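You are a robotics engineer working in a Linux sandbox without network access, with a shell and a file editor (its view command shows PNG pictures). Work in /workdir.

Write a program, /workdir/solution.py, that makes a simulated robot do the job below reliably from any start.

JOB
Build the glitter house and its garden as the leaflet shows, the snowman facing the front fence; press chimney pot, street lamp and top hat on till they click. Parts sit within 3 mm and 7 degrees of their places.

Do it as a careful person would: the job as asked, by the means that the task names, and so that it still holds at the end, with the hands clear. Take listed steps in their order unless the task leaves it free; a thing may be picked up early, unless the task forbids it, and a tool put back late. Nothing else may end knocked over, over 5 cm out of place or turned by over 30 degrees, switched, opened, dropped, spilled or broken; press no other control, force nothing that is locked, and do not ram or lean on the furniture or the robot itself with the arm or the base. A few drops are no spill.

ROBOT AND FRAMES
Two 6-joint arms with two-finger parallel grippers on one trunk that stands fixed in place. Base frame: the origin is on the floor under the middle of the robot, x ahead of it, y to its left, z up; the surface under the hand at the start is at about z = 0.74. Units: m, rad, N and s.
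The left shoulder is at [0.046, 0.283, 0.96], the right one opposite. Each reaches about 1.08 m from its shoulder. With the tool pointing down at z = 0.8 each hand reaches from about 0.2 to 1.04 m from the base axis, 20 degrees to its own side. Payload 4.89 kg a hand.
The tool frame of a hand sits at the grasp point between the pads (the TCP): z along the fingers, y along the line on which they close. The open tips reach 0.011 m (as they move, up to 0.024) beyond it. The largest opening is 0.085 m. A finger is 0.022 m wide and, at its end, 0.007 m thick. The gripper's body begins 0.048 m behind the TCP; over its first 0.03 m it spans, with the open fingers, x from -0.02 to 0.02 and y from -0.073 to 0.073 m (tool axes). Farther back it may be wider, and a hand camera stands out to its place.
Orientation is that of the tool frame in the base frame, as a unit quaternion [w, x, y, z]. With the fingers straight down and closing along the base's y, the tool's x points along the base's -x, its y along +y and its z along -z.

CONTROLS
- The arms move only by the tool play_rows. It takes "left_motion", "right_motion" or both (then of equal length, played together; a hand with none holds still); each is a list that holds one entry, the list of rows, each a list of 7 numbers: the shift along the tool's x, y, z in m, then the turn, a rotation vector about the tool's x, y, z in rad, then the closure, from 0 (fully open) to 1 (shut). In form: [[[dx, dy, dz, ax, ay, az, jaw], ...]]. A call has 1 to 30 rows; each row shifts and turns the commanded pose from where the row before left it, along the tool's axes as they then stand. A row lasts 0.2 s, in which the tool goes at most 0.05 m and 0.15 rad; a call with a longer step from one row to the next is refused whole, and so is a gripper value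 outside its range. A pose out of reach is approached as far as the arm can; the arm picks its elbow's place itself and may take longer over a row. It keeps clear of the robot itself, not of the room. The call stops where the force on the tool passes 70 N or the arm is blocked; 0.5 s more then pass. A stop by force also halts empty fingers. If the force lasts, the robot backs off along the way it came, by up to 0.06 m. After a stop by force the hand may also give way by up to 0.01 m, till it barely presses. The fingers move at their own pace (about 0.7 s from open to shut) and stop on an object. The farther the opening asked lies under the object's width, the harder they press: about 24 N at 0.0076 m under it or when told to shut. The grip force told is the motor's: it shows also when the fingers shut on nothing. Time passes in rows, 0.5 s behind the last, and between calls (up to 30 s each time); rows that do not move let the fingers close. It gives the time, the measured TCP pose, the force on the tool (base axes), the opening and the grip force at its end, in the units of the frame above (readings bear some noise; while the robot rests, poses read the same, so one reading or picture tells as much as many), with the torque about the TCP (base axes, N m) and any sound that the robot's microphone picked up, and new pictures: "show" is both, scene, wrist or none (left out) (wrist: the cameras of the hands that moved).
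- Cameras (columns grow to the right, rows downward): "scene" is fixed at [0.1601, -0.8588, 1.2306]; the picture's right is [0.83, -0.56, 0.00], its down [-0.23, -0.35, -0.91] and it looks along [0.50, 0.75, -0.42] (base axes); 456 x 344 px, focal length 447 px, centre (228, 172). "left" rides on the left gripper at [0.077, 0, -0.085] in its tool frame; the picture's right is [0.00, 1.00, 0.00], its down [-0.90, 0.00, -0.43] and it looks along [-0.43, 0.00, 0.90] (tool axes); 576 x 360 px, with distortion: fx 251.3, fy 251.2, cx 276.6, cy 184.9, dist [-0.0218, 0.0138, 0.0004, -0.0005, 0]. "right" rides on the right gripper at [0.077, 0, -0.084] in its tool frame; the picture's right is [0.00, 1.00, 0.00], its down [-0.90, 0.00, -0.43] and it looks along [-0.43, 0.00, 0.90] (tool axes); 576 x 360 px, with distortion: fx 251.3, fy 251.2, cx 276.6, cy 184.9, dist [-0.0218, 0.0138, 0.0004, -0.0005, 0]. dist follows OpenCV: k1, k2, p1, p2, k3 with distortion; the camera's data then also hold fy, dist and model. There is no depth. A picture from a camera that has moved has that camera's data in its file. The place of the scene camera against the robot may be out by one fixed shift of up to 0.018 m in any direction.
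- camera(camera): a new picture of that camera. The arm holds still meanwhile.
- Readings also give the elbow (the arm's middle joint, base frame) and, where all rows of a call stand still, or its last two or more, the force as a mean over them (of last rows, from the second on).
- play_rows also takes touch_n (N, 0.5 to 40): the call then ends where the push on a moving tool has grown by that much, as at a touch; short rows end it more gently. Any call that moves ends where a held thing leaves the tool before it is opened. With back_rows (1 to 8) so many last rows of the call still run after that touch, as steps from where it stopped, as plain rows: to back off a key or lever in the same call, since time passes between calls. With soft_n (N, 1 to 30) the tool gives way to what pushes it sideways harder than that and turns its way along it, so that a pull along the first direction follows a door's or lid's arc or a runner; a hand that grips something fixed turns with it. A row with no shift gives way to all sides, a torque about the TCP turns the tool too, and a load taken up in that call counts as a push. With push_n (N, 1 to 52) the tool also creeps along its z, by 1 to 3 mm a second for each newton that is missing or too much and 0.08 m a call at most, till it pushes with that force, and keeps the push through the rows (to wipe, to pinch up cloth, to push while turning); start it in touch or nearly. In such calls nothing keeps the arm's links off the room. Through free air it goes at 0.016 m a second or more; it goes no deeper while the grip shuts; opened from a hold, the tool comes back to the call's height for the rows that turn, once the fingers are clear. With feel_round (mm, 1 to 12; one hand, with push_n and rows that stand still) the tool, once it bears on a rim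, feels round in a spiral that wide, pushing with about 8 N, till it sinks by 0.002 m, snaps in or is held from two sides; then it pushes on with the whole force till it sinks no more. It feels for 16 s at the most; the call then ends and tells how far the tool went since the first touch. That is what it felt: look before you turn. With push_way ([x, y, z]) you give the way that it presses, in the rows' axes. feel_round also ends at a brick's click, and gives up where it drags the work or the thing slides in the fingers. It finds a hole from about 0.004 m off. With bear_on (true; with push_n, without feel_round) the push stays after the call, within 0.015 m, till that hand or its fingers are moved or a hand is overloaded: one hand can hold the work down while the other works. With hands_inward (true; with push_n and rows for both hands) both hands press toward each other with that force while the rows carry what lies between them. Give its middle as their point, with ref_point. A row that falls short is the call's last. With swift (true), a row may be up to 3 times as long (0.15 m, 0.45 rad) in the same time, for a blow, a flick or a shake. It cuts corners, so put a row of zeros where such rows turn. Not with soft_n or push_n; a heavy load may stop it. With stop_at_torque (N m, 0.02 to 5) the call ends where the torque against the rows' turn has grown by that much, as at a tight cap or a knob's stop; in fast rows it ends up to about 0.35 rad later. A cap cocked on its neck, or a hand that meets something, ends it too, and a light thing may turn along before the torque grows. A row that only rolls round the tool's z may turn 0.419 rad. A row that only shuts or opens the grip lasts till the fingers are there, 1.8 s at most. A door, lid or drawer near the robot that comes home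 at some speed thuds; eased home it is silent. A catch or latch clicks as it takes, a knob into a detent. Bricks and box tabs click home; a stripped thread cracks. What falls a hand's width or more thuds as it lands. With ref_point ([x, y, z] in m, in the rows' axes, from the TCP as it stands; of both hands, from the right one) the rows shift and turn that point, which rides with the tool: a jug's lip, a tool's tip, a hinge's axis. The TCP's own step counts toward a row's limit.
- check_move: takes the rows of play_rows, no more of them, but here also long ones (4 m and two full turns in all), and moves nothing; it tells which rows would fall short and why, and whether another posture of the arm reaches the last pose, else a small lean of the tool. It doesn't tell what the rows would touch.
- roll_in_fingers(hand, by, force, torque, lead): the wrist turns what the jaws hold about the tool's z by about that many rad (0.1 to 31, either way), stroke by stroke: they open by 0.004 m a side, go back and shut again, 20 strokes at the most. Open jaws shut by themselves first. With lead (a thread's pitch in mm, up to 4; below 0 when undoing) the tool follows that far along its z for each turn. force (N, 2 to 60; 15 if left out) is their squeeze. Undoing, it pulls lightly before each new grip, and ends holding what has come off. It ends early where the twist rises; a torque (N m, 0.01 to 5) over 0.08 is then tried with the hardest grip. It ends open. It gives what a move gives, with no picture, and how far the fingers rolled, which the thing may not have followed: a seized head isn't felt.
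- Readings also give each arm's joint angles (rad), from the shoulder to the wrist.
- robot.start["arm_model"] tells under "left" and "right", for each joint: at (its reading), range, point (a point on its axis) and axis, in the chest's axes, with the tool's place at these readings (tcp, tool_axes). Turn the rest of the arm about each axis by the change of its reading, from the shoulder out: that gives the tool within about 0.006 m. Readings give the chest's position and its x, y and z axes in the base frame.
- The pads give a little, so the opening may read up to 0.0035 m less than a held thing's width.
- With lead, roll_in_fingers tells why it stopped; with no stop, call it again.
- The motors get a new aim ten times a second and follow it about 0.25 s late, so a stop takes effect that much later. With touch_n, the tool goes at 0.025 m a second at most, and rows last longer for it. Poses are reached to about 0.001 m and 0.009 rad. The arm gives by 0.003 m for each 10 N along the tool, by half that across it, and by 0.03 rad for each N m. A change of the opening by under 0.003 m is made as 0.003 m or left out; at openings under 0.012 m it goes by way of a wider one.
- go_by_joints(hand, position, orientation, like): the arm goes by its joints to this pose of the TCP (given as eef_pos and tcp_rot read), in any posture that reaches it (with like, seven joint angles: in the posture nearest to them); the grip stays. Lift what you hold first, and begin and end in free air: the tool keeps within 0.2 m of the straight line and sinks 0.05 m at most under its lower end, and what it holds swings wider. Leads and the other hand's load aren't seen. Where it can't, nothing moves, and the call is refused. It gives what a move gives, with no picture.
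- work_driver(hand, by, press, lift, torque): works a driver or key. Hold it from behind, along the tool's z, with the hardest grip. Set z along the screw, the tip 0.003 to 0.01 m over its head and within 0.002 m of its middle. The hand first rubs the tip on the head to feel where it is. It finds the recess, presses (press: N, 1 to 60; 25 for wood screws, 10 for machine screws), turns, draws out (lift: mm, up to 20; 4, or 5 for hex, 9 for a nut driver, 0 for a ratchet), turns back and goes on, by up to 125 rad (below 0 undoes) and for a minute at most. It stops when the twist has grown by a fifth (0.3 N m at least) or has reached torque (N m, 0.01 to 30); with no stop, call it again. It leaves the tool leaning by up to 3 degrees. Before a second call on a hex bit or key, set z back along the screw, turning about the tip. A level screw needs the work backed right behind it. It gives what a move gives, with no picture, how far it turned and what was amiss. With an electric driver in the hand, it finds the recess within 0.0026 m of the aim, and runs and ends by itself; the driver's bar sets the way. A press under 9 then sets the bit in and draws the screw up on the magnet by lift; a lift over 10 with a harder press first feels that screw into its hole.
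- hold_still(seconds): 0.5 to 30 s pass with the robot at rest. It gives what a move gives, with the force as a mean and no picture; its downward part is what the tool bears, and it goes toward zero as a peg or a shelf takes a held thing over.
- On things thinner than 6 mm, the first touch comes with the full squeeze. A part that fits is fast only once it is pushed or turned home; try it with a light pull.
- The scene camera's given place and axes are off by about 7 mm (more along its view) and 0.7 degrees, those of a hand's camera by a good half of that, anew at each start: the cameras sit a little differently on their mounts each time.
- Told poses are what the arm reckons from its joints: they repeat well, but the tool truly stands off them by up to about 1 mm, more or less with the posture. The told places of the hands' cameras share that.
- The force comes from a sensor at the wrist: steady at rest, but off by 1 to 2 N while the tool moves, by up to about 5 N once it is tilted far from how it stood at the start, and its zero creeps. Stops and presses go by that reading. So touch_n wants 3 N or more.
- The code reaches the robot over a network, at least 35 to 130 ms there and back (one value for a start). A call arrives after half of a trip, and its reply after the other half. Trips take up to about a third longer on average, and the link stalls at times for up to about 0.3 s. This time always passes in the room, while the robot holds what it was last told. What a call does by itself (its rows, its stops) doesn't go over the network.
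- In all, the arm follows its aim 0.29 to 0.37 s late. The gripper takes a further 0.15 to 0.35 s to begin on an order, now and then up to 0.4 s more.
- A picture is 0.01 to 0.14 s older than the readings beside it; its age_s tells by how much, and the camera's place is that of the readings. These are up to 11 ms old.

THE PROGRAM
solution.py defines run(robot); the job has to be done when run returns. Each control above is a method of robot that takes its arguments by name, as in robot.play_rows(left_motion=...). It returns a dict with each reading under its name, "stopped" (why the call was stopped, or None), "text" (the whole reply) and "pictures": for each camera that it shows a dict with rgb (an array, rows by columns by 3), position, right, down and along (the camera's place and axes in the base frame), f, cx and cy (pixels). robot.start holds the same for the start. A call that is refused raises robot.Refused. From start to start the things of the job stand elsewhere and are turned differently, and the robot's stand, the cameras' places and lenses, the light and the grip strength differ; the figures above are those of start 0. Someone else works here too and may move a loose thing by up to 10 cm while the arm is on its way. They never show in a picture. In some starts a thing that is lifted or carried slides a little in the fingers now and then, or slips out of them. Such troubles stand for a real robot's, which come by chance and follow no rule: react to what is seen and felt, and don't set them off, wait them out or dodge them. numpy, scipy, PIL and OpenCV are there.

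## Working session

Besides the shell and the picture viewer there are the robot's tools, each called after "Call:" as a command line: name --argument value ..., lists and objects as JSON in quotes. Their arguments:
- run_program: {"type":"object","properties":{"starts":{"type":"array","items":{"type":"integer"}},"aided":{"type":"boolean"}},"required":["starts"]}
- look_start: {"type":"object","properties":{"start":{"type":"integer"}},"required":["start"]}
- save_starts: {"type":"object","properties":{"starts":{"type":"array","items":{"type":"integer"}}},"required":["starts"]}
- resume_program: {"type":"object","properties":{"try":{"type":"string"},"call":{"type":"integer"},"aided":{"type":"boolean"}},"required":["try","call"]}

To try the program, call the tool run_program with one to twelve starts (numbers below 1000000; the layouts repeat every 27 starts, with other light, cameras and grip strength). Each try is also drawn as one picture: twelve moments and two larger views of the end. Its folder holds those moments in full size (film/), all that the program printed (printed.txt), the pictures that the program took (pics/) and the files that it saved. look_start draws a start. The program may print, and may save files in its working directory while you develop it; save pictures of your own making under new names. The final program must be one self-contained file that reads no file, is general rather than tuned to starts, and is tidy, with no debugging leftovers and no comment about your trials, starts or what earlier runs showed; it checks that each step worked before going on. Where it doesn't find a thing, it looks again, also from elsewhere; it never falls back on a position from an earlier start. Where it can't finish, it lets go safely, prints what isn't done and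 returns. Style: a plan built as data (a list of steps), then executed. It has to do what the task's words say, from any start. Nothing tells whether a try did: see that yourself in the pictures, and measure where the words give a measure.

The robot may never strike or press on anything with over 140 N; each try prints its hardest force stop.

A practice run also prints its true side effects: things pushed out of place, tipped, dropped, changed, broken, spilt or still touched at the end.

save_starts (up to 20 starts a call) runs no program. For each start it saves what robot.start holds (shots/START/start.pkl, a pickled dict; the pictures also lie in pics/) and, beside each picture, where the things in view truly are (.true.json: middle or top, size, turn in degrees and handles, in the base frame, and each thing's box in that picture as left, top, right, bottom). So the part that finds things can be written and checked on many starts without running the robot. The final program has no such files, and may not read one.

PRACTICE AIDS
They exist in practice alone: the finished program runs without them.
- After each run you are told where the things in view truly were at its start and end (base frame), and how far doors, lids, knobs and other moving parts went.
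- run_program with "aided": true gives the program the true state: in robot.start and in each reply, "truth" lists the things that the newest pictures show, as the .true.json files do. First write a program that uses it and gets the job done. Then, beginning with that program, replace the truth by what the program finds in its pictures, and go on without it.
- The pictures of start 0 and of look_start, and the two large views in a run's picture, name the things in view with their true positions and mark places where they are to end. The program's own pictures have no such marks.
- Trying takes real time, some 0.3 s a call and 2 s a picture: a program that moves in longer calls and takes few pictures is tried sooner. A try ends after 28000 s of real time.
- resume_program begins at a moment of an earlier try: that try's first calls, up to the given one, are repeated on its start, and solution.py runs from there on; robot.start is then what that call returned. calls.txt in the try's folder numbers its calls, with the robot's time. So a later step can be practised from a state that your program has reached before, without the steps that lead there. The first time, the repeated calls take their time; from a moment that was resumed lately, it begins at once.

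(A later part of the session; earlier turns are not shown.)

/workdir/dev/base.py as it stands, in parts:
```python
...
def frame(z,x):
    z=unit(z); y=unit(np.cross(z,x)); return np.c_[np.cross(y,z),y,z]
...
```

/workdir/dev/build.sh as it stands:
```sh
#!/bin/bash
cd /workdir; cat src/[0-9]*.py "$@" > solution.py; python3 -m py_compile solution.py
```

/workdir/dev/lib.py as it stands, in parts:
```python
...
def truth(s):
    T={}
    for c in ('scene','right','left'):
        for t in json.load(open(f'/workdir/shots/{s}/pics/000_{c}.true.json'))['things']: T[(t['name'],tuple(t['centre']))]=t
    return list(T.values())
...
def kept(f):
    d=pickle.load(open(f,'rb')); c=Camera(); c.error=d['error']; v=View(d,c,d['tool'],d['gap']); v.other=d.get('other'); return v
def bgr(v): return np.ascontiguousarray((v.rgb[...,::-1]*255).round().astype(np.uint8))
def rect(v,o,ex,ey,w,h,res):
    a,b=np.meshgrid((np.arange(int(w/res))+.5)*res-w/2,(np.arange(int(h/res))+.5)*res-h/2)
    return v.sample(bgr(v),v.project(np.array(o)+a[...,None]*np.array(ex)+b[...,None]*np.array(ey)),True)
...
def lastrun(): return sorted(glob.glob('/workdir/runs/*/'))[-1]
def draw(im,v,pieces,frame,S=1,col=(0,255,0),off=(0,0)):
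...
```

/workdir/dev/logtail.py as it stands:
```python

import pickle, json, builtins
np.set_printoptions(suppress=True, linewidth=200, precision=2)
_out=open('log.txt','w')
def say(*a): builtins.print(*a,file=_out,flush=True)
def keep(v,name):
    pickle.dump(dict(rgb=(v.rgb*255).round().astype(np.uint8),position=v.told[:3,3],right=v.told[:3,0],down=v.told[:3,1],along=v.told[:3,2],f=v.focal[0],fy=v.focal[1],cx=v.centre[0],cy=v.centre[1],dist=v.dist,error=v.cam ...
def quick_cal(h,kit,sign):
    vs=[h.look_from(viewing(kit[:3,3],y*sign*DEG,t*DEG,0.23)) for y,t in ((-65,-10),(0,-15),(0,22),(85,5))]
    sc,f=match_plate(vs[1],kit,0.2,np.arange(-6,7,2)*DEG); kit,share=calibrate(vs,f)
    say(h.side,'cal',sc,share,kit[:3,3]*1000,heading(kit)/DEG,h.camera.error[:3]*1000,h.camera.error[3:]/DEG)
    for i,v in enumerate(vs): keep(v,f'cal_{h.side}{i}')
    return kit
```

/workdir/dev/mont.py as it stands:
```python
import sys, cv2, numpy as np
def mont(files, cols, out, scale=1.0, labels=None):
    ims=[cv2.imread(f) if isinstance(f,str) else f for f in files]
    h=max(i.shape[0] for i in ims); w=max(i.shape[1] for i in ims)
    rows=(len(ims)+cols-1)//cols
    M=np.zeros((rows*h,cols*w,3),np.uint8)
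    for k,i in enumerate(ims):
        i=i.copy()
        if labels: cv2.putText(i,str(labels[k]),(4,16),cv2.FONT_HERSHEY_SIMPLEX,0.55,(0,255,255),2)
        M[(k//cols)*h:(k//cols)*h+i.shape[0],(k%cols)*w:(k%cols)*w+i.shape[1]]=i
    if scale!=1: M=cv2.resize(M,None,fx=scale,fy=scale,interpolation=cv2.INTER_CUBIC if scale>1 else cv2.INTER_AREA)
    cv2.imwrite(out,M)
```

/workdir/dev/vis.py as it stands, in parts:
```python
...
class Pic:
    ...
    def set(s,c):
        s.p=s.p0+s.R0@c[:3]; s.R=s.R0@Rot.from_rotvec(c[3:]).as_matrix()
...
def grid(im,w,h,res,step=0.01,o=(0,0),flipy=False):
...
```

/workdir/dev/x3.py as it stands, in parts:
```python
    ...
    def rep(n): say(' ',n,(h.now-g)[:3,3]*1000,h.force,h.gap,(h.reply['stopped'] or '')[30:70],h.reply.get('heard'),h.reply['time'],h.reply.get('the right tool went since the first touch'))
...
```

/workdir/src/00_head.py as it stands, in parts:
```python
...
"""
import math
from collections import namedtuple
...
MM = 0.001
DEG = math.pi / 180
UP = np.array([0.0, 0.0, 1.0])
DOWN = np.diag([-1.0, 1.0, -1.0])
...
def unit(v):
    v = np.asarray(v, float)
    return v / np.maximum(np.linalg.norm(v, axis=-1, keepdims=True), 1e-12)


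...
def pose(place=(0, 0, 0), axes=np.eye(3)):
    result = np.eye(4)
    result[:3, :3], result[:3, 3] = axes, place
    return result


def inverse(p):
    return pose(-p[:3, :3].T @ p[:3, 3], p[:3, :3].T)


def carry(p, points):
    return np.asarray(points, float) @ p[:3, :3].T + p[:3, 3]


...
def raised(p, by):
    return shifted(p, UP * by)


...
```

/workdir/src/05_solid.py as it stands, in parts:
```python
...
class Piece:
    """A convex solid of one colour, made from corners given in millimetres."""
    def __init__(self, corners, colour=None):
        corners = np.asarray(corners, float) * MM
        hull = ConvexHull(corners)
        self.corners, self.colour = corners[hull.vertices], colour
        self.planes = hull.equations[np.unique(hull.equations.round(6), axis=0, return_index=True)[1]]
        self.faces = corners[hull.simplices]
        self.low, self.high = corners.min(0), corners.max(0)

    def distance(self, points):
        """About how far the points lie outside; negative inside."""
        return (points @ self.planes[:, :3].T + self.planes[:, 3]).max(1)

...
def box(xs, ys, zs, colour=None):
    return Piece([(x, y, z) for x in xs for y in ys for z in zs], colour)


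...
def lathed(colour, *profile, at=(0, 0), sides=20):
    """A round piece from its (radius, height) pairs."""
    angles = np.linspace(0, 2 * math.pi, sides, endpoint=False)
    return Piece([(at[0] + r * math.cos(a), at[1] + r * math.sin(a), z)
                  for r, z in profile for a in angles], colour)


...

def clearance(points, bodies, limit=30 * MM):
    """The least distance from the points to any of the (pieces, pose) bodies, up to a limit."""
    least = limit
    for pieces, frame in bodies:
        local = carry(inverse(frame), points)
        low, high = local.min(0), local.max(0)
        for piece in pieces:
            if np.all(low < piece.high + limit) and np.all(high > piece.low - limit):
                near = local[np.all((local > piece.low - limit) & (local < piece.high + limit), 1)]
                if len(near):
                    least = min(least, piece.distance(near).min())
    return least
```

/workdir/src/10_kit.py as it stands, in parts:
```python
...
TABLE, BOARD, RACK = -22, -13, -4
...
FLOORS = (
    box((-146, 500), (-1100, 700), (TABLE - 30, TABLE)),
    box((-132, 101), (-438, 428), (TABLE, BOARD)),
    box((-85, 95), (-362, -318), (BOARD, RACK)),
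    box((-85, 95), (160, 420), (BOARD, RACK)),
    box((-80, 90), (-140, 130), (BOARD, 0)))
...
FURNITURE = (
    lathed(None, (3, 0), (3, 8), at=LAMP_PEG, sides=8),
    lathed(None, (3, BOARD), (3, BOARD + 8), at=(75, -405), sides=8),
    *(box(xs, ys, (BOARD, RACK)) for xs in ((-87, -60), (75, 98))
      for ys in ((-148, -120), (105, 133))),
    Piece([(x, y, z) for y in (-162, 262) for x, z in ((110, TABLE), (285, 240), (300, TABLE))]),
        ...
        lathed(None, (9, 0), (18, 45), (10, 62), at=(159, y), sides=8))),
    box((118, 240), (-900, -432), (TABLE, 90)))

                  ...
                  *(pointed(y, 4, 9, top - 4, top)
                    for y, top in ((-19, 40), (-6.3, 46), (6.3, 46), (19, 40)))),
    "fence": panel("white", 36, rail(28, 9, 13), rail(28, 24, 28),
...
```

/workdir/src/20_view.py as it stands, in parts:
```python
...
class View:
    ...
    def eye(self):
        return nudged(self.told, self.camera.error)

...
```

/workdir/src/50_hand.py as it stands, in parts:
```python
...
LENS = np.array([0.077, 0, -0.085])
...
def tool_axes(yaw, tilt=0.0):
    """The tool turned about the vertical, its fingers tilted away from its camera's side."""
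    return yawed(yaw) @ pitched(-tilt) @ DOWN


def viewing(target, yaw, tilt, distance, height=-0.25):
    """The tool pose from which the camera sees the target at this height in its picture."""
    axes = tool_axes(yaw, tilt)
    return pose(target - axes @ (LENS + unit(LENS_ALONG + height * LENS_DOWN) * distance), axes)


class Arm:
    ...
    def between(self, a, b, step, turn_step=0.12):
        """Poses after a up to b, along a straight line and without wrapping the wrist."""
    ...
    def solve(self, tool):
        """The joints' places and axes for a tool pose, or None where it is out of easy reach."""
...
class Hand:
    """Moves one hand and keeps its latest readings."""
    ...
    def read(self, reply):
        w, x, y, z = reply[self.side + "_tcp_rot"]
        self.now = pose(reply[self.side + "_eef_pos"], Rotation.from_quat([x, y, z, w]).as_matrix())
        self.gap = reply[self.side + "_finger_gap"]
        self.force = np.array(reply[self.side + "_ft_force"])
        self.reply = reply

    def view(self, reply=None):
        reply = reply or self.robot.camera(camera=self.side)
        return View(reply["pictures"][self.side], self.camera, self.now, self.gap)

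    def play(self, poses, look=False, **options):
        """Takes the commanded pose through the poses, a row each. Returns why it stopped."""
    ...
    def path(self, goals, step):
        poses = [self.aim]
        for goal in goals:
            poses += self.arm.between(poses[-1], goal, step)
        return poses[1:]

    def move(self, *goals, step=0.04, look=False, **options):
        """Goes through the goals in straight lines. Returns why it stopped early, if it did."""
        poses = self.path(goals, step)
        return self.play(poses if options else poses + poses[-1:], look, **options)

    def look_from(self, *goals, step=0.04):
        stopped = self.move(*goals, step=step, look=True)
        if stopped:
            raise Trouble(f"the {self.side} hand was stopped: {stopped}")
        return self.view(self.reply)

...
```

```bash
cd /workdir
cat > src/45_gripper.py <<'E'


# ---------------------------------------------------------------------------- the gripper (mm)

FULL_GAP = 85.3 * MM
PAD_HALF, PAD_LENGTH = 11 * MM, 37.5 * MM


def tip_reach(gap):
    """How far the fingertips stand beyond the tool's origin at this opening."""
    lean = math.asin(gap / MM / 114.3 - 0.103)
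    return (57.15 * math.cos(lean) - 32.8) * MM


@functools.lru_cache(None)
def gripper(opening):
    """The pieces of the hand and wrist in the tool frame, for an opening in whole millimetres."""
    half, tip = opening / 2, tip_reach(opening * MM) / MM
    elbow = 62 + 0.18 * opening
    pieces = []
    for side in (-1, 1):
        def part(*layers):
            return Piece([(s * x, side * y, z) for x, ys, z in layers for y in ys for s in (-1, 1)])
        pad = (half, half + 7)
        pieces += [part((9, pad, tip), (11, pad, tip - 2), (11, pad, tip - 38)),
                   part((8, (half + 7, half + 11), tip - 6), (8, (half + 7, half + 14), tip - 12),
                        (8, (half + 7, half + 16), tip - 38)),
                   part((14, (half + 2, half + 17), tip - 36), (20, (half + 2, half + 29), tip - 44),
                        (20, (10, elbow + 2), -66), (20, (10, elbow), -92))]
    return pieces + [box((-20, 20), (-30, 30), (-80, -48)), lathed(None, (30, -72), (42, -90), (42, -150)),
                     box((-56, 0), (-20, 20), (-150, -81)), box((40, 98), (-25, 25), (-140, -82)),
                     lathed(None, (52, -150), (60, -300), sides=10)]
E
sed -i 's/^import math/import functools\nimport math/' src/00_head.py; sed -i '/^FULL_GAP/d' src/50_hand.py
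cd dev; cat > m7.py <<'E'
from lib import *
r='../runs/008_start10/'
ims=[]
for n in ('hand_side','hand_back','hand_back15','tall_a'):
    v=kept(r+n+'.pkl'); im=bgr(v); im=(255*(im/255.)**0.6).astype(np.uint8); draw(im,v,gripper(round(v.other[1]*1000)),v.other[0]); ims.append(im)
for n in ('pot_own1','tea_own1'):
    v=kept(r+n+'.pkl'); im=bgr(v); im=(255*(im/255.)**0.6).astype(np.uint8); draw(im,v,gripper(round(v.gap*1000))[:7],v.tool); ims.append(im)
mont(ims,2,'../v/a.png',1.3)
E
python3 m7.py
```

```text
(no output)
```

View /workdir/v/a.png

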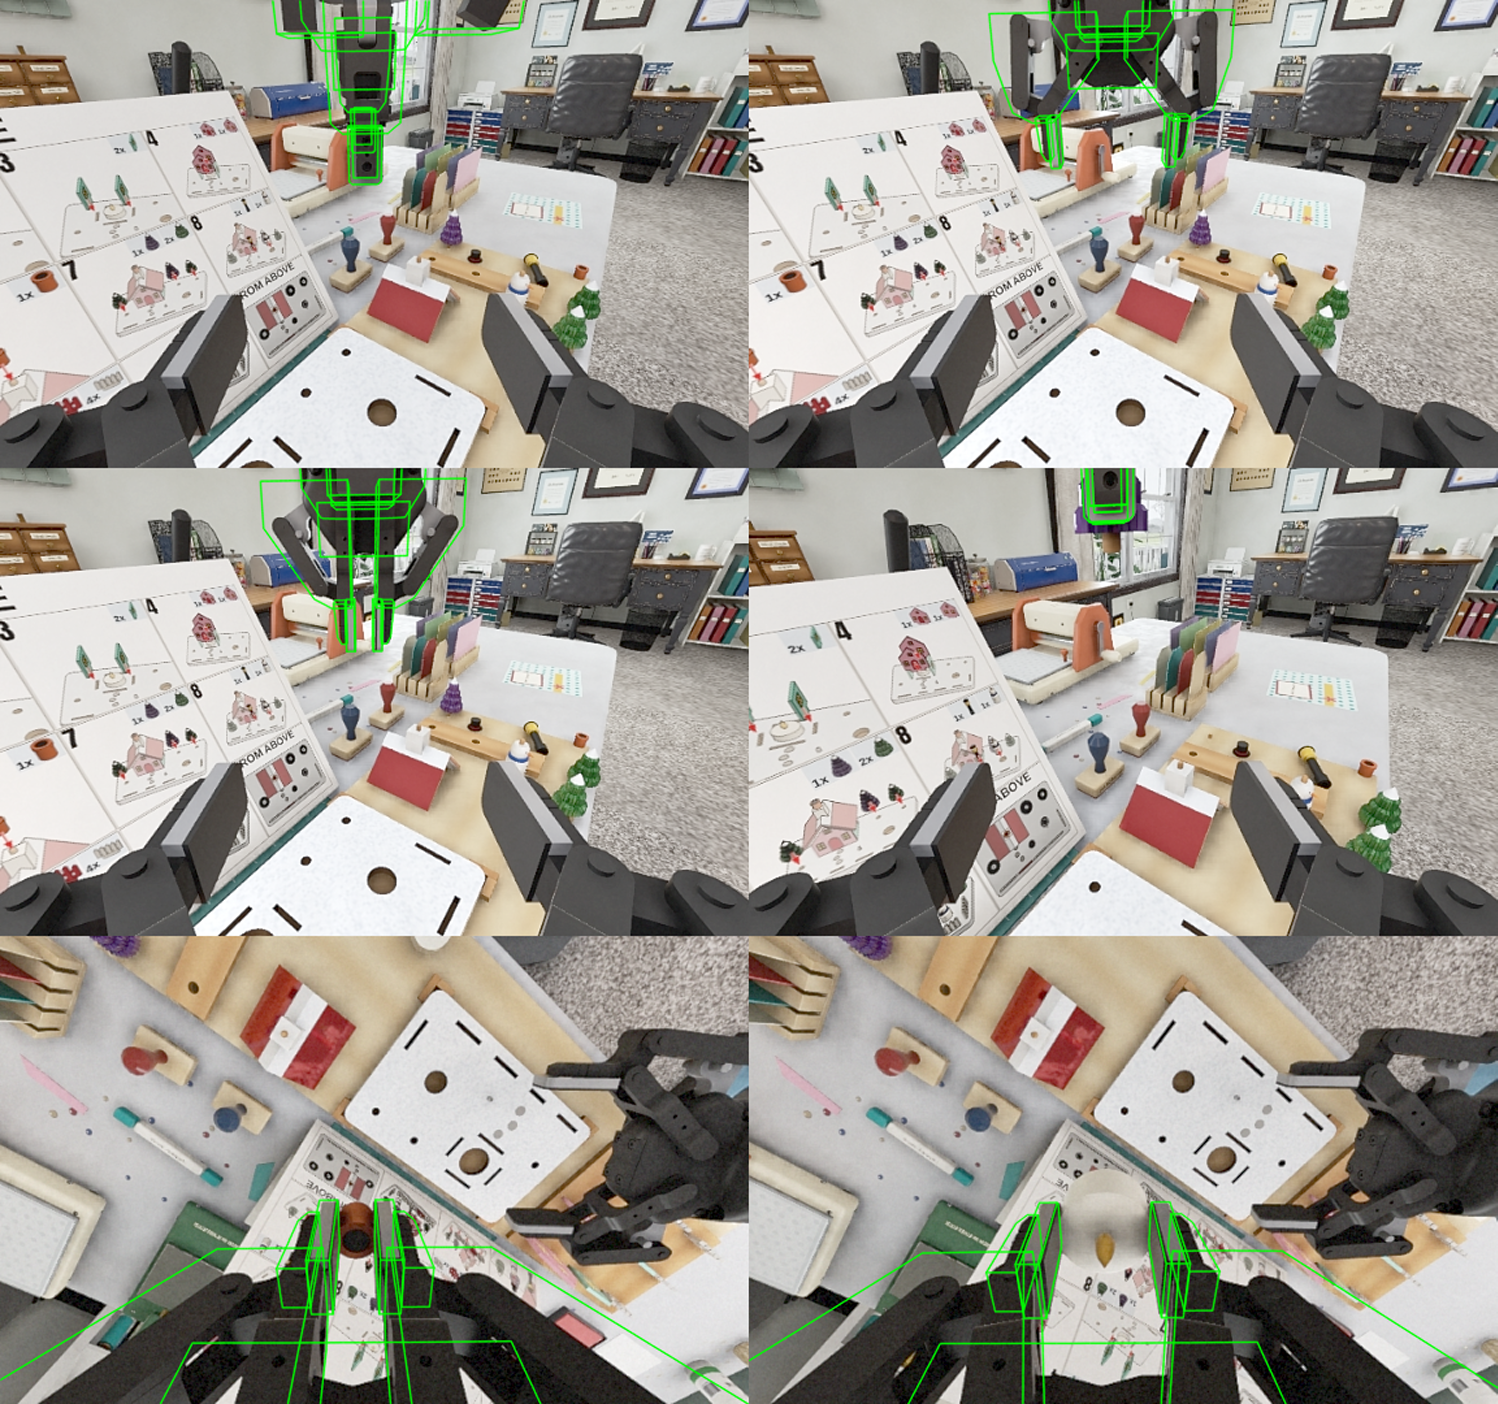

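```bash
cd /workdir && cat > dev/x4.py <<'E'
def run(robot):
    R,L=Hand(robot,'right'),Hand(robot,'left')
    L.camera.error=np.r_[np.array([-1.4,2.4,3.5])*MM,np.array([0.09,0.01,0.25])*DEG]
    R.move(pose([0.5,-0.4,1.1],DOWN))
    d=unit([0.6,-0.8,0]); X=np.array([0.62,-0.08,1.03]); y=np.cross(d,UP); O=np.c_[UP,y,d]
    L.move(pose([0.5,0.2,1.05],tool_axes(127*DEG)))
    L.move(pose(X-O@LENS-d*0.27,O))
    az=math.atan2(d[1],d[0])
    def snap(n): v=L.view(); v.other=(R.now,R.gap); keep(v,n)
    P=np.array([0.61,-0.07,0.86])
    R.move(pose([0.6,-0.2,1.0],tool_axes(az+90*DEG)))
    for n,a in (('a',90),('b',0),('c',-90)):
        R.move(pose(P,tool_axes(az+a*DEG))); snap(n)
E
dev/build.sh dev/logtail.py dev/x4.py
```

```text
(no output)
```

Call:
run_program --starts '[10]'

```text
start 10: the program ran to its end; ended at 23 s after 10 calls; force stops 0; side effects: none; picture: runs/011_start10/film.png
truly, at the start (base frame, m): side wall middle [0.636, 0.355, 0.778], turned -90.0 degrees; side wall middle [0.566, 0.355, 0.778], turned -90.0 degrees; back gable middle [0.636, 0.262, 0.798], turned -90.0 degrees; door gable middle [0.566, 0.262, 0.798], turned -90.0 degrees; garden gate middle [0.496, 0.262, 0.772], turned -90.0 degrees; picket fence middle [0.496, 0.355, 0.769], turned -90.0 degrees; picket fence middle [0.496, 0.44, 0.769], turned -90.0 degrees; picket fence middle [0.566, 0.44, 0.769], turned -90.0 degrees; picket fence middle [0.636, 0.44, 0.769], turned -90.0 degrees; small glitter tree middle [0.438, -0.216, 0.777], turned -57.0 degrees; small glitter tree middle [0.43, -0.278, 0.777], turned -76.0 degrees; tall glitter tree middle [0.637, -0.356, 0.783], turned -96.0 degrees; battery tea light middle [0.452, -0.118,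 0.769], turned 177.0 degrees; glitter roof middle [0.608, -0.172, 0.788], turned -90.0 degrees; snowman middle [0.503, -0.244, 0.778], turned -107.0 degrees; chimney pot middle [0.442, -0.374, 0.757], turned -90.0 degrees
truly, at the end (base frame, m): side wall middle [0.636, 0.355, 0.778], turned -90.0 degrees; side wall middle [0.566, 0.355, 0.778], turned -90.0 degrees; back gable middle [0.636, 0.262, 0.798], turned -90.0 degrees; door gable middle [0.566, 0.262, 0.798], turned -90.0 degrees; garden gate middle [0.496, 0.262, 0.772], turned -90.0 degrees; picket fence middle [0.496, 0.355, 0.769], turned -90.0 degrees; picket fence middle [0.496, 0.44, 0.769], turned -90.0 degrees; picket fence middle [0.566, 0.44, 0.769], turned -90.0 degrees; small glitter tree middle [0.438, -0.216, 0.777], turned -57.0 degrees; small glitter tree middle [0.43, -0.278, 0.777], turned -76.0 degrees; tall glitter tree middle [0.637, -0.356, 0.783], turned -96.0 degrees; battery tea light middle [0.452, -0.118, 0.769], turned 177.0 degrees; glitter roof middle [0.608, -0.172, 0.788], turned -90.0 degrees; snowman middle [0.503, -0.244, 0.778], turned -107.0 degrees; chimney pot middle [0.442, -0.374, 0.757], turned -90.0 degrees; street lamp middle [0.498, -0.344, 0.758], turned -158.0 degrees
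```

```bash
cd /workdir/dev; cat > m7.py <<'E'
from lib import *
r=lastrun()
ims=[]
for n in 'abc':
    v=kept(r+n+'.pkl'); T=v.other[0]
    ex=T[:3,0] if n!='b' else T[:3,1]
    o=carry(T,[0.02 if n!='b' else 0.075,0,-0.13])
    im=rect(v,o,ex,T[:3,2],0.2,0.3,0.0004); im=(255*(im/255.)**0.5).astype(np.uint8)
    ims.append(grid(im,0.2,0.3,0.0004,0.02,(0.02 if n!='b' else 0,-0.13)))
mont(ims,3,'../v/a.png')
E
python3 m7.py
```

```text
(no output)
```

View /workdir/v/a.png

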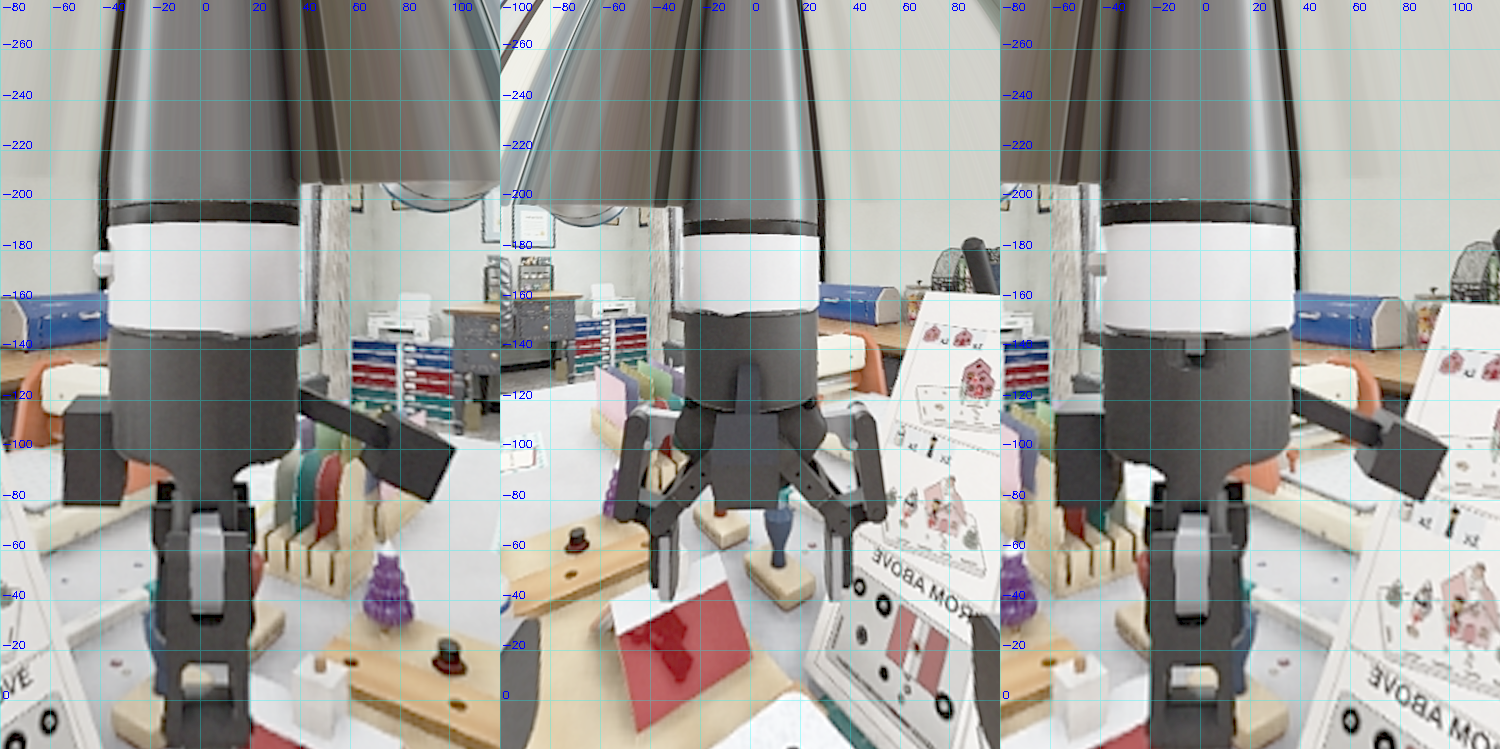

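```bash
cd /workdir && cat > src/45_gripper.py <<'E'


# ---------------------------------------------------------------------------- the gripper (mm)

FULL_GAP = 85.3 * MM
PAD_HALF, PAD_LENGTH = 11 * MM, 37.5 * MM

# Palm, camera, the box opposite it, body and wrist, each with the spacing of its test points.
HOUSING = (
    (box((-20, 20), (-30, 30), (-96, -48)), 8),
    (Piece([(x, y, z) for y in (-17, 17)
            for x, z in ((91, -79), (102, -100), (75, -114), (36, -128), (36, -114), (64, -91))]), 6),
    (box((-57, -30), (-20, 20), (-122, -79)), 6),
    (lathed(None, (34, -88), (43, -98), (43, -160), sides=12), 10),
    (lathed(None, (55, -160), (65, -300), sides=10), 18))


def tip_reach(gap):
    """How far the fingertips stand beyond the tool's origin at this opening."""
    lean = math.asin(gap / MM / 114.3 - 0.103)
    return (57.15 * math.cos(lean) - 32.8) * MM


@functools.lru_cache(None)
def fingers(opening):
    """Pads, their backs and the links in the tool frame, for an opening in whole millimetres."""
    half, tip = opening / 2, tip_reach(opening * MM) / MM
    pad, elbow = (half, half + 7), (10, 64 + 0.17 * opening)
    layers = (
        ((9, pad, tip), (11, pad, tip - 2), (11, pad, tip - 38)),
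        ((8, (half + 7, half + 11), tip - 6), (8, (half + 7, half + 14), tip - 12),
         (8, (half + 7, half + 16), tip - 38)),
        ((14, (half + 2, half + 16), tip - 37), (20, (half + 2, half + 27), tip - 45),
         (20, elbow, -66), (20, elbow, -100)))
    return [Piece([(s * x, side * y, z) for x, ys, z in part for y in ys for s in (-1, 1)])
            for part in layers for side in (-1, 1)]


@functools.lru_cache(None)
def hand_skin(opening):
    """Test points all over the hand and wrist, in the tool frame."""
    spaced = [*zip(fingers(opening), (4, 4, 4, 4, 7, 7)), *HOUSING]
    points = np.vstack([piece.skin(spacing * MM) for piece, spacing in spaced])
    return points[np.all([piece.distance(points) > -MM for piece, _ in spaced], 0)]


def whole_mm(length):
    return round(length / MM)
E
python3 - <<'E'
import re
s=open('/workdir/src/05_solid.py').read()
i=s.index('def clearance')
s=s[:i]+'''class Body:
    """Pieces at a pose."""

    def __init__(self, pieces, frame):
        self.pieces, self.frame = pieces, frame
        corners = carry(frame, np.vstack([piece.corners for piece in pieces]))
        self.low, self.high = corners.min(0), corners.max(0)


def clearance(points, bodies, limit):
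    """The least distance from the points to any of the bodies, up to a limit."""
    least, low, high = limit, points.min(0), points.max(0)
    for body in bodies:
        if np.all(low < body.high + least) and np.all(high > body.low - least):
            near = points[points[:, 2] < body.high[2] + max(least, 0)]
            near = near[np.all((near > body.low - max(least, 0)) & (near < body.high + max(least, 0)), 1)]
            if len(near):
                local = carry(inverse(body.frame), near)
                least = min(least, *(piece.distance(local).min() for piece in body.pieces))
        if least <= 0:
            break
    return least
'''
s=s.replace("near = points[points[:, 2] < body.high[2] + max(least, 0)]","near = points[points[:, 2] < body.high[2] + least]").replace("(near > body.low - max(least, 0)) & (near < body.high + max(least, 0))","(near > body.low - least) & (near < body.high + least)")
s=s.replace('''        self.low, self.high = corners.min(0), corners.max(0)

    def distance''','''
    def distance''')
open('/workdir/src/05_solid.py','w').write(s)
s=open('/workdir/src/10_kit.py').read()
s=s.replace("box((118, 240), (-900, -432), (TABLE, 90)))","box((118, 250), (-900, -428), (TABLE, 105)))")
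s=s.replace("((-19, 40), (-6.3, 46), (6.3, 46), (19, 40))","((-19, 41), (-6.3, 46), (6.3, 46), (19, 41))")
open('/workdir/src/10_kit.py','w').write(s)
s=open('/workdir/src/50_hand.py').read()
s=s.replace('''        poses = [self.aim]
        for goal in goals:
            poses += self.arm.between(poses[-1], goal, step)
        return poses[1:]
''','''        """Poses along straight lines through the goals, with a pause at each of them."""
        poses = [self.aim]
        for goal in goals:
            poses += self.arm.between(poses[-1], goal, step) + [goal]
        return poses[1:]
''').replace("return self.play(poses if options else poses + poses[-1:], look, **options)","return self.play(poses[:-1] if options else poses, look, **options)")
open('/workdir/src/50_hand.py','w').write(s)
E
cat > dev/x5.py <<'E'
NAMES={'side wall':'side wall','back gable':'back gable','door gable':'door gable','garden gate':'gate','picket fence':'fence','small glitter tree':'small tree','tall glitter tree':'tall tree','battery tea light':'tea light','glitter roof':'roof','snowman':'snowman','chimney pot':'chimney pot','street lamp':'street lamp','top hat':'top hat'}
def run(robot):
    R,L=Hand(robot,'right'),Hand(robot,'left')
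    T={}
    def note(rep):
        tr=rep.get('truth'); 
        tr=tr['things'] if isinstance(tr,dict) else tr
        for t in tr or []:
            t=dict(t); t.pop('box',None); T[(t['name'],round(t['centre'][0],2),round(t['centre'][1],2))]=t
    note(robot.start)
    g=[t for t in T.values() if t['name']=='garden gate'][0]['centre']; kit=pose([g[0]+0.065,g[1]-0.202,0.762])
    L.move(pose([0.45,0.45,1.08],DOWN)); R.move(pose([0.45,-0.45,1.08],DOWN))
    kl=quick_cal(L,kit,-1)
    for i,(y,yaw) in enumerate(((0.24,20),(0.34,-20))): keep(L.look_from(viewing(carry(kl,[0.0,y,0.01]),yaw*DEG,15*DEG,0.28)),f'rack{i}')
    L.move(pose([0.45,0.45,1.08],DOWN)); kr=quick_cal(R,kit,1)
    keep(R.look_from(viewing(carry(kr,[0.17,0.0,0.1]),0,35*DEG,0.36,-0.2)),'leaflet')
    for i,(y,yaw) in enumerate(((-0.24,-150),(-0.2,-12),(-0.36,12),(-0.32,150))):
        p=viewing(carry(kr,[-0.01,y,0]),yaw*DEG,15*DEG,0.36); v=R.look_from(p); note(R.reply); keep(v,f'survey{i}'); say('survey',i,R.arm.solve(p) is not None,np.linalg.norm((R.now-p)[:3,3])*1000)
    fixed=[Body([p],kr) for p in FLOORS+FURNITURE]
    def loose(): return [t for t in T.values() if t['name'] in NAMES and NAMES[t['name']] not in ('side wall','back gable','door gable','gate','fence')]
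    def bodies(): return fixed+[Body([box((-s,s),(-s,s),(-30,(t['foot_top_z'][1]-t['centre'][2])*1000))],pose(t['centre'])) for t in loose() for s in [max(t['size'][:2] if t['tilt']<10 else t['size'])*500]]
    skin=hand_skin(85)
    def travel(goal):
        B=bodies(); top=max(R.aim[2,3],goal[2,3])
        for level in (None,top,top+0.03,top+0.06,top+0.1,top+0.15):
            stops=[goal] if level is None else [raised(R.aim,level-R.aim[2,3]),raised(goal,level-goal[2,3]),goal]
            ps=R.arm.between(R.aim,goal,0.01) if level is None else R.arm.between(stops[0],stops[1],0.01)
            if clearance(np.vstack([carry(p,skin) for p in ps]),B,0.015)>=0.012: break
        return R.look_from(*stops)
    done=set(); n=0
    while True:
        todo=[t for t in loose() if (t['name'],round(t['centre'][1],2)) not in done]
        if not todo or n>11: break
        t=min(todo,key=lambda t:t['centre'][1]); done.add((t['name'],round(t['centre'][1],2))); c=np.array(t['centre'])
        for k,base in enumerate((-50,50) if n%2==0 else (50,-50)):
            B=bodies()
            opts=[viewing(c,(base+dy)*DEG,25*DEG,d) for d in (0.15,0.17,0.2,0.24,0.28) for dy in (0,20,-20)]
            p=next((p for p in opts if clearance(carry(p,skin),B,0.02)>=0.015 and R.arm.solve(p) is not None),None)
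            if p is None: say('no view',t); continue
            v=travel(p); note(R.reply); keep(v,f'close{n}_{k}'); say('close',n,k,t['name'],round(np.linalg.norm(v.eye[:3,3]-c),3),round(np.linalg.norm((R.now-p)[:3,3])*1000,1))
        T[(t['name'],round(t['centre'][0],2),round(t['centre'][1],2))]['n']=n; t['n']=n; say('IDX',json.dumps([n,t['name'],t['centre']])); n+=1
    s=inverse(R.aim)@raised(R.aim,0.1); say(robot.check_move(right_motion=[[[*s[:3,3],0,0,0,0]]]))
    json.dump(dict(things=list(T.values()),kr=kr.tolist(),kl=kl.tolist()),open('truth.json','w'))
E
dev/build.sh dev/logtail.py dev/x5.py; cd dev; python3 -c "
from lib import *
t=time.time(); print(len(hand_skin(85)),len(hand_skin(15)),time.time()-t)"
```

```text
2385 2369 0.05273699760437012
```

Call:
run_program --starts '[0,2]' --aided true

```text
start 0: the program ran to its end; ended at 117 s after 34 calls; force stops 0; side effects: none; picture: runs/012_start0/film.png
truly, at the start (base frame, m): side wall middle [0.736, 0.205, 0.778], turned -90.0 degrees; side wall middle [0.666, 0.205, 0.778], turned -90.0 degrees; back gable middle [0.736, 0.112, 0.798], turned -90.0 degrees; door gable middle [0.666, 0.112, 0.798], turned -90.0 degrees; garden gate middle [0.596, 0.112, 0.772], turned -90.0 degrees; picket fence middle [0.596, 0.205, 0.769], turned -90.0 degrees; picket fence middle [0.596, 0.29, 0.769], turned -90.0 degrees; picket fence middle [0.666, 0.29, 0.769], turned -90.0 degrees; picket fence middle [0.736, 0.29, 0.769], turned -90.0 degrees; small glitter tree middle [0.534, -0.44, 0.777], turned -29.0 degrees; small glitter tree middle [0.733, -0.536, 0.768], turned -26.0 degrees; tall glitter tree middle [0.792, -0.415, 0.767], turned -75.0 degrees; battery tea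 light middle [0.604, -0.28, 0.769], turned 149.0 degrees; glitter roof middle [0.708, -0.322, 0.788], turned -90.0 degrees; snowman middle [0.601, -0.36, 0.778], turned -90.0 degrees; chimney pot middle [0.773, -0.374, 0.748], turned 173.0 degrees
truly, at the end (base frame, m): side wall middle [0.736, 0.205, 0.778], turned -90.0 degrees; side wall middle [0.666, 0.205, 0.778], turned -90.0 degrees; back gable middle [0.736, 0.112, 0.798], turned -90.0 degrees; door gable middle [0.666, 0.112, 0.798], turned -90.0 degrees; garden gate middle [0.596, 0.112, 0.772], turned -90.0 degrees; picket fence middle [0.596, 0.205, 0.769], turned -90.0 degrees; picket fence middle [0.596, 0.29, 0.769], turned -90.0 degrees; picket fence middle [0.666, 0.29, 0.769], turned -90.0 degrees; picket fence middle [0.736, 0.29, 0.769], turned -90.0 degrees; small glitter tree middle [0.534, -0.44, 0.777], turned -29.0 degrees; small glitter tree middle [0.733, -0.536, 0.768], turned -26.0 degrees; tall glitter tree middle [0.792, -0.415, 0.767], turned -75.0 degrees; battery tea light middle [0.604, -0.28, 0.769], turned 149.0 degrees; glitter roof middle [0.708, -0.322, 0.788], turned -90.0 degrees; snowman middle [0.601, -0.36, 0.778], turned -90.0 degrees; chimney pot middle [0.773, -0.374, 0.748], turned 173.0 degrees

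start 2: the program ran to its end; ended at 122 s after 34 calls; force stops 0; side effects: none; picture: runs/012_start2/film.png
truly, at the start (base frame, m): side wall middle [0.736, 0.405, 0.778], turned -90.0 degrees; side wall middle [0.666, 0.405, 0.778], turned -90.0 degrees; back gable middle [0.736, 0.312, 0.798], turned -90.0 degrees; door gable middle [0.666, 0.312, 0.798], turned -90.0 degrees; garden gate middle [0.596, 0.312, 0.772], turned -90.0 degrees; picket fence middle [0.596, 0.405, 0.769], turned -90.0 degrees; picket fence middle [0.596, 0.49, 0.769], turned -90.0 degrees; picket fence middle [0.666, 0.49, 0.769], turned -90.0 degrees; picket fence middle [0.736, 0.49, 0.769], turned -90.0 degrees; small glitter tree middle [0.666, -0.23, 0.777], turned -90.0 degrees; small glitter tree middle [0.552, -0.277, 0.777], turned -95.0 degrees; tall glitter tree middle [0.736, -0.23, 0.783], turned -90.0 degrees; battery tea light middle [0.575, -0.066, 0.769], turned -179.0 degrees; glitter roof middle [0.708, -0.122, 0.788], turned -90.0 degrees; snowman middle [0.601, -0.16, 0.778], turned -90.0 degrees; chimney pot middle [0.549, -0.162, 0.757], turned -26.0 degrees
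truly, at the end (base frame, m): side wall middle [0.736, 0.405, 0.778], turned -90.0 degrees; side wall middle [0.666, 0.405, 0.778], turned -90.0 degrees; back gable middle [0.736, 0.312, 0.798], turned -90.0 degrees; door gable middle [0.666, 0.312, 0.798], turned -90.0 degrees; garden gate middle [0.596, 0.312, 0.772], turned -90.0 degrees; picket fence middle [0.596, 0.405, 0.769], turned -90.0 degrees; picket fence middle [0.596, 0.49, 0.769], turned -90.0 degrees; picket fence middle [0.666, 0.49, 0.769], turned -90.0 degrees; picket fence middle [0.736, 0.49, 0.769], turned -90.0 degrees; small glitter tree middle [0.666, -0.23, 0.777], turned -90.0 degrees; small glitter tree middle [0.552, -0.277, 0.777], turned -95.0 degrees; tall glitter tree middle [0.736, -0.23, 0.783], turned -90.0 degrees; battery tea light middle [0.575, -0.066, 0.769], turned -179.0 degrees; glitter roof middle [0.708, -0.122, 0.788], turned -90.0 degrees; snowman middle [0.601, -0.16, 0.778], turned -90.0 degrees; chimney pot middle [0.549, -0.162, 0.757], turned -26.0 degrees
```

```bash
cd /workdir; ls runs; cut -c1-200 runs/*12_start0/log.txt; du -sh runs; df -h . | tail -1
```

```text
002_start1
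004_start0
005_start0
006_start0
007_start0
008_start10
009_start10
010_start10
011_start10
012_start0
012_start2
left cal 0.8845213055610657 1.0 [661.74 -89.34 762.61] -0.2836844833651123 [1.3  3.44 1.1 ] [-0.32 -0.03 -0.02]
right cal 0.7579403519630432 1.0 [661.27 -89.96 762.14] -0.18206119532675202 [-0.67  0.25 15.73] [0.34 0.21 0.13]
survey 0 True 0.40403183508172935
survey 1 True 0.07094314790197521
survey 2 True 0.44669116327463393
survey 3 True 0.4770447877045758
close 0 0 small glitter tree 0.184 0.3
close 0 1 small glitter tree 0.183 0.7
IDX [0, "small glitter tree", [0.733, -0.536, 0.768]]
close 1 0 small glitter tree 0.134 0.8
close 1 1 small glitter tree 0.133 0.7
IDX [1, "small glitter tree", [0.534, -0.44, 0.777]]
close 2 0 tall glitter tree 0.134 0.2
close 2 1 tall glitter tree 0.154 0.5
IDX [2, "tall glitter tree", [0.792, -0.415, 0.767]]
close 3 0 chimney pot 0.184 0.7
close 3 1 chimney pot 0.184 0.2
IDX [3, "chimney pot", [0.773, -0.374, 0.748]]
close 4 0 snowman 0.133 0.7
close 4 1 snowman 0.134 0.4
IDX [4, "snowman", [0.601, -0.36, 0.778]]
close 5 0 glitter roof 0.133 0.4
close 5 1 glitter roof 0.133 0.5
IDX [5, "glitter roof", [0.708, -0.322, 0.788]]
close 6 0 battery tea light 0.154 0.6
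close 6 1 battery tea light 0.154 1.0
IDX [6, "battery tea light", [0.604, -0.28, 0.769]]
{'stopped': None, 'text': 'every row is in reach', 'every row is in reach': '', 'truth': [{'name': 'side wall', 'centre': [0.736, 0.205, 0.778], 'size': [0.054, 0.005, 0.058], 'yaw': -90.0, 'tilt': 0,
254M	runs
/dev/vda        252G  1.7G   80G   3% /
```

```bash
cd /workdir; ls runs/012_start0/pics | head -12; ls runs/012_start0/pics | grep -c true; grep -l "top hat\|street lamp" shots/*/pics/*.true.json | wc -l;  grep -c "top hat" shots/*/pics/*.true.json | grep -v ":0" | head -40 | tr '\n' ' '; python3 -c "
import json
for s in (0,2):
  d=json.load(open(f'runs/012_start{s}/truth.json')); print([t['name'] for t in d['things']][9:])"; cd dev; cat > m8.py <<'E'
from lib import *
r='../runs/012_start2/'
mont([bgr(kept(r+n+'.pkl')) for n in ('survey0','survey1','survey2','survey3','rack0','leaflet')],2,'../v/a.png')
E
python3 m8.py
```

```text
000_left.json
000_left.png
000_right.json
000_right.png
000_scene.json
000_scene.png
003_left.json
003_left.png
005_left.json
005_left.png
006_left.json
006_left.png
0
0
['small glitter tree', 'small glitter tree', 'tall glitter tree', 'battery tea light', 'glitter roof', 'snowman', 'chimney pot']
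['small glitter tree', 'small glitter tree', 'tall glitter tree', 'battery tea light', 'glitter roof', 'snowman', 'chimney pot']
```

View /workdir/v/a.png

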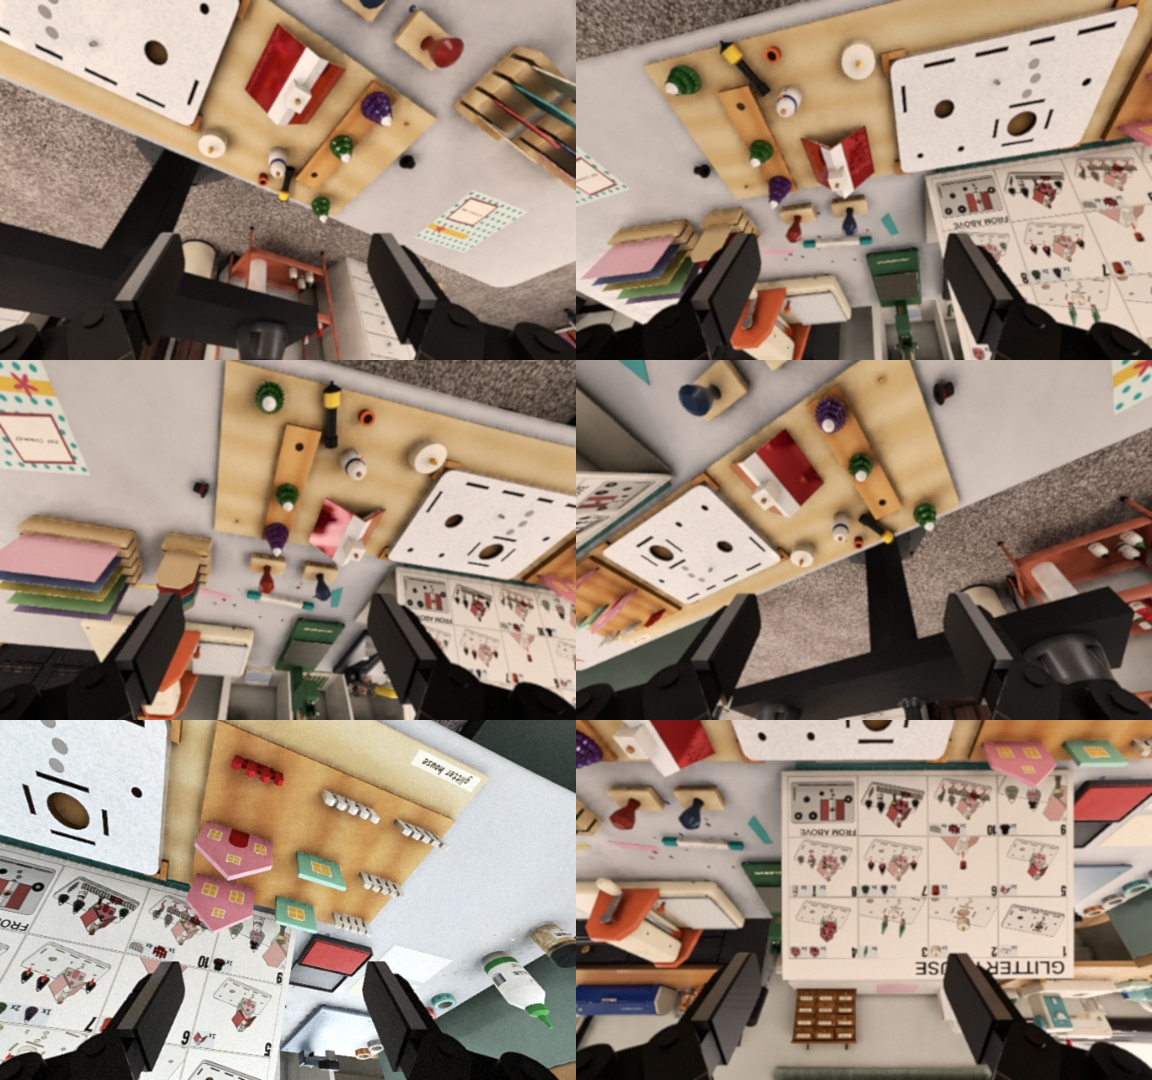

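```bash
cd /workdir && sed -i 's/yaw\*DEG,15\*DEG,0.36); v=/yaw*DEG,15*DEG,0.33,-0.2); v=/; /robot.check_move/d' dev/x5.py && dev/build.sh dev/logtail.py dev/x5.py
```

```text
(no output)
```

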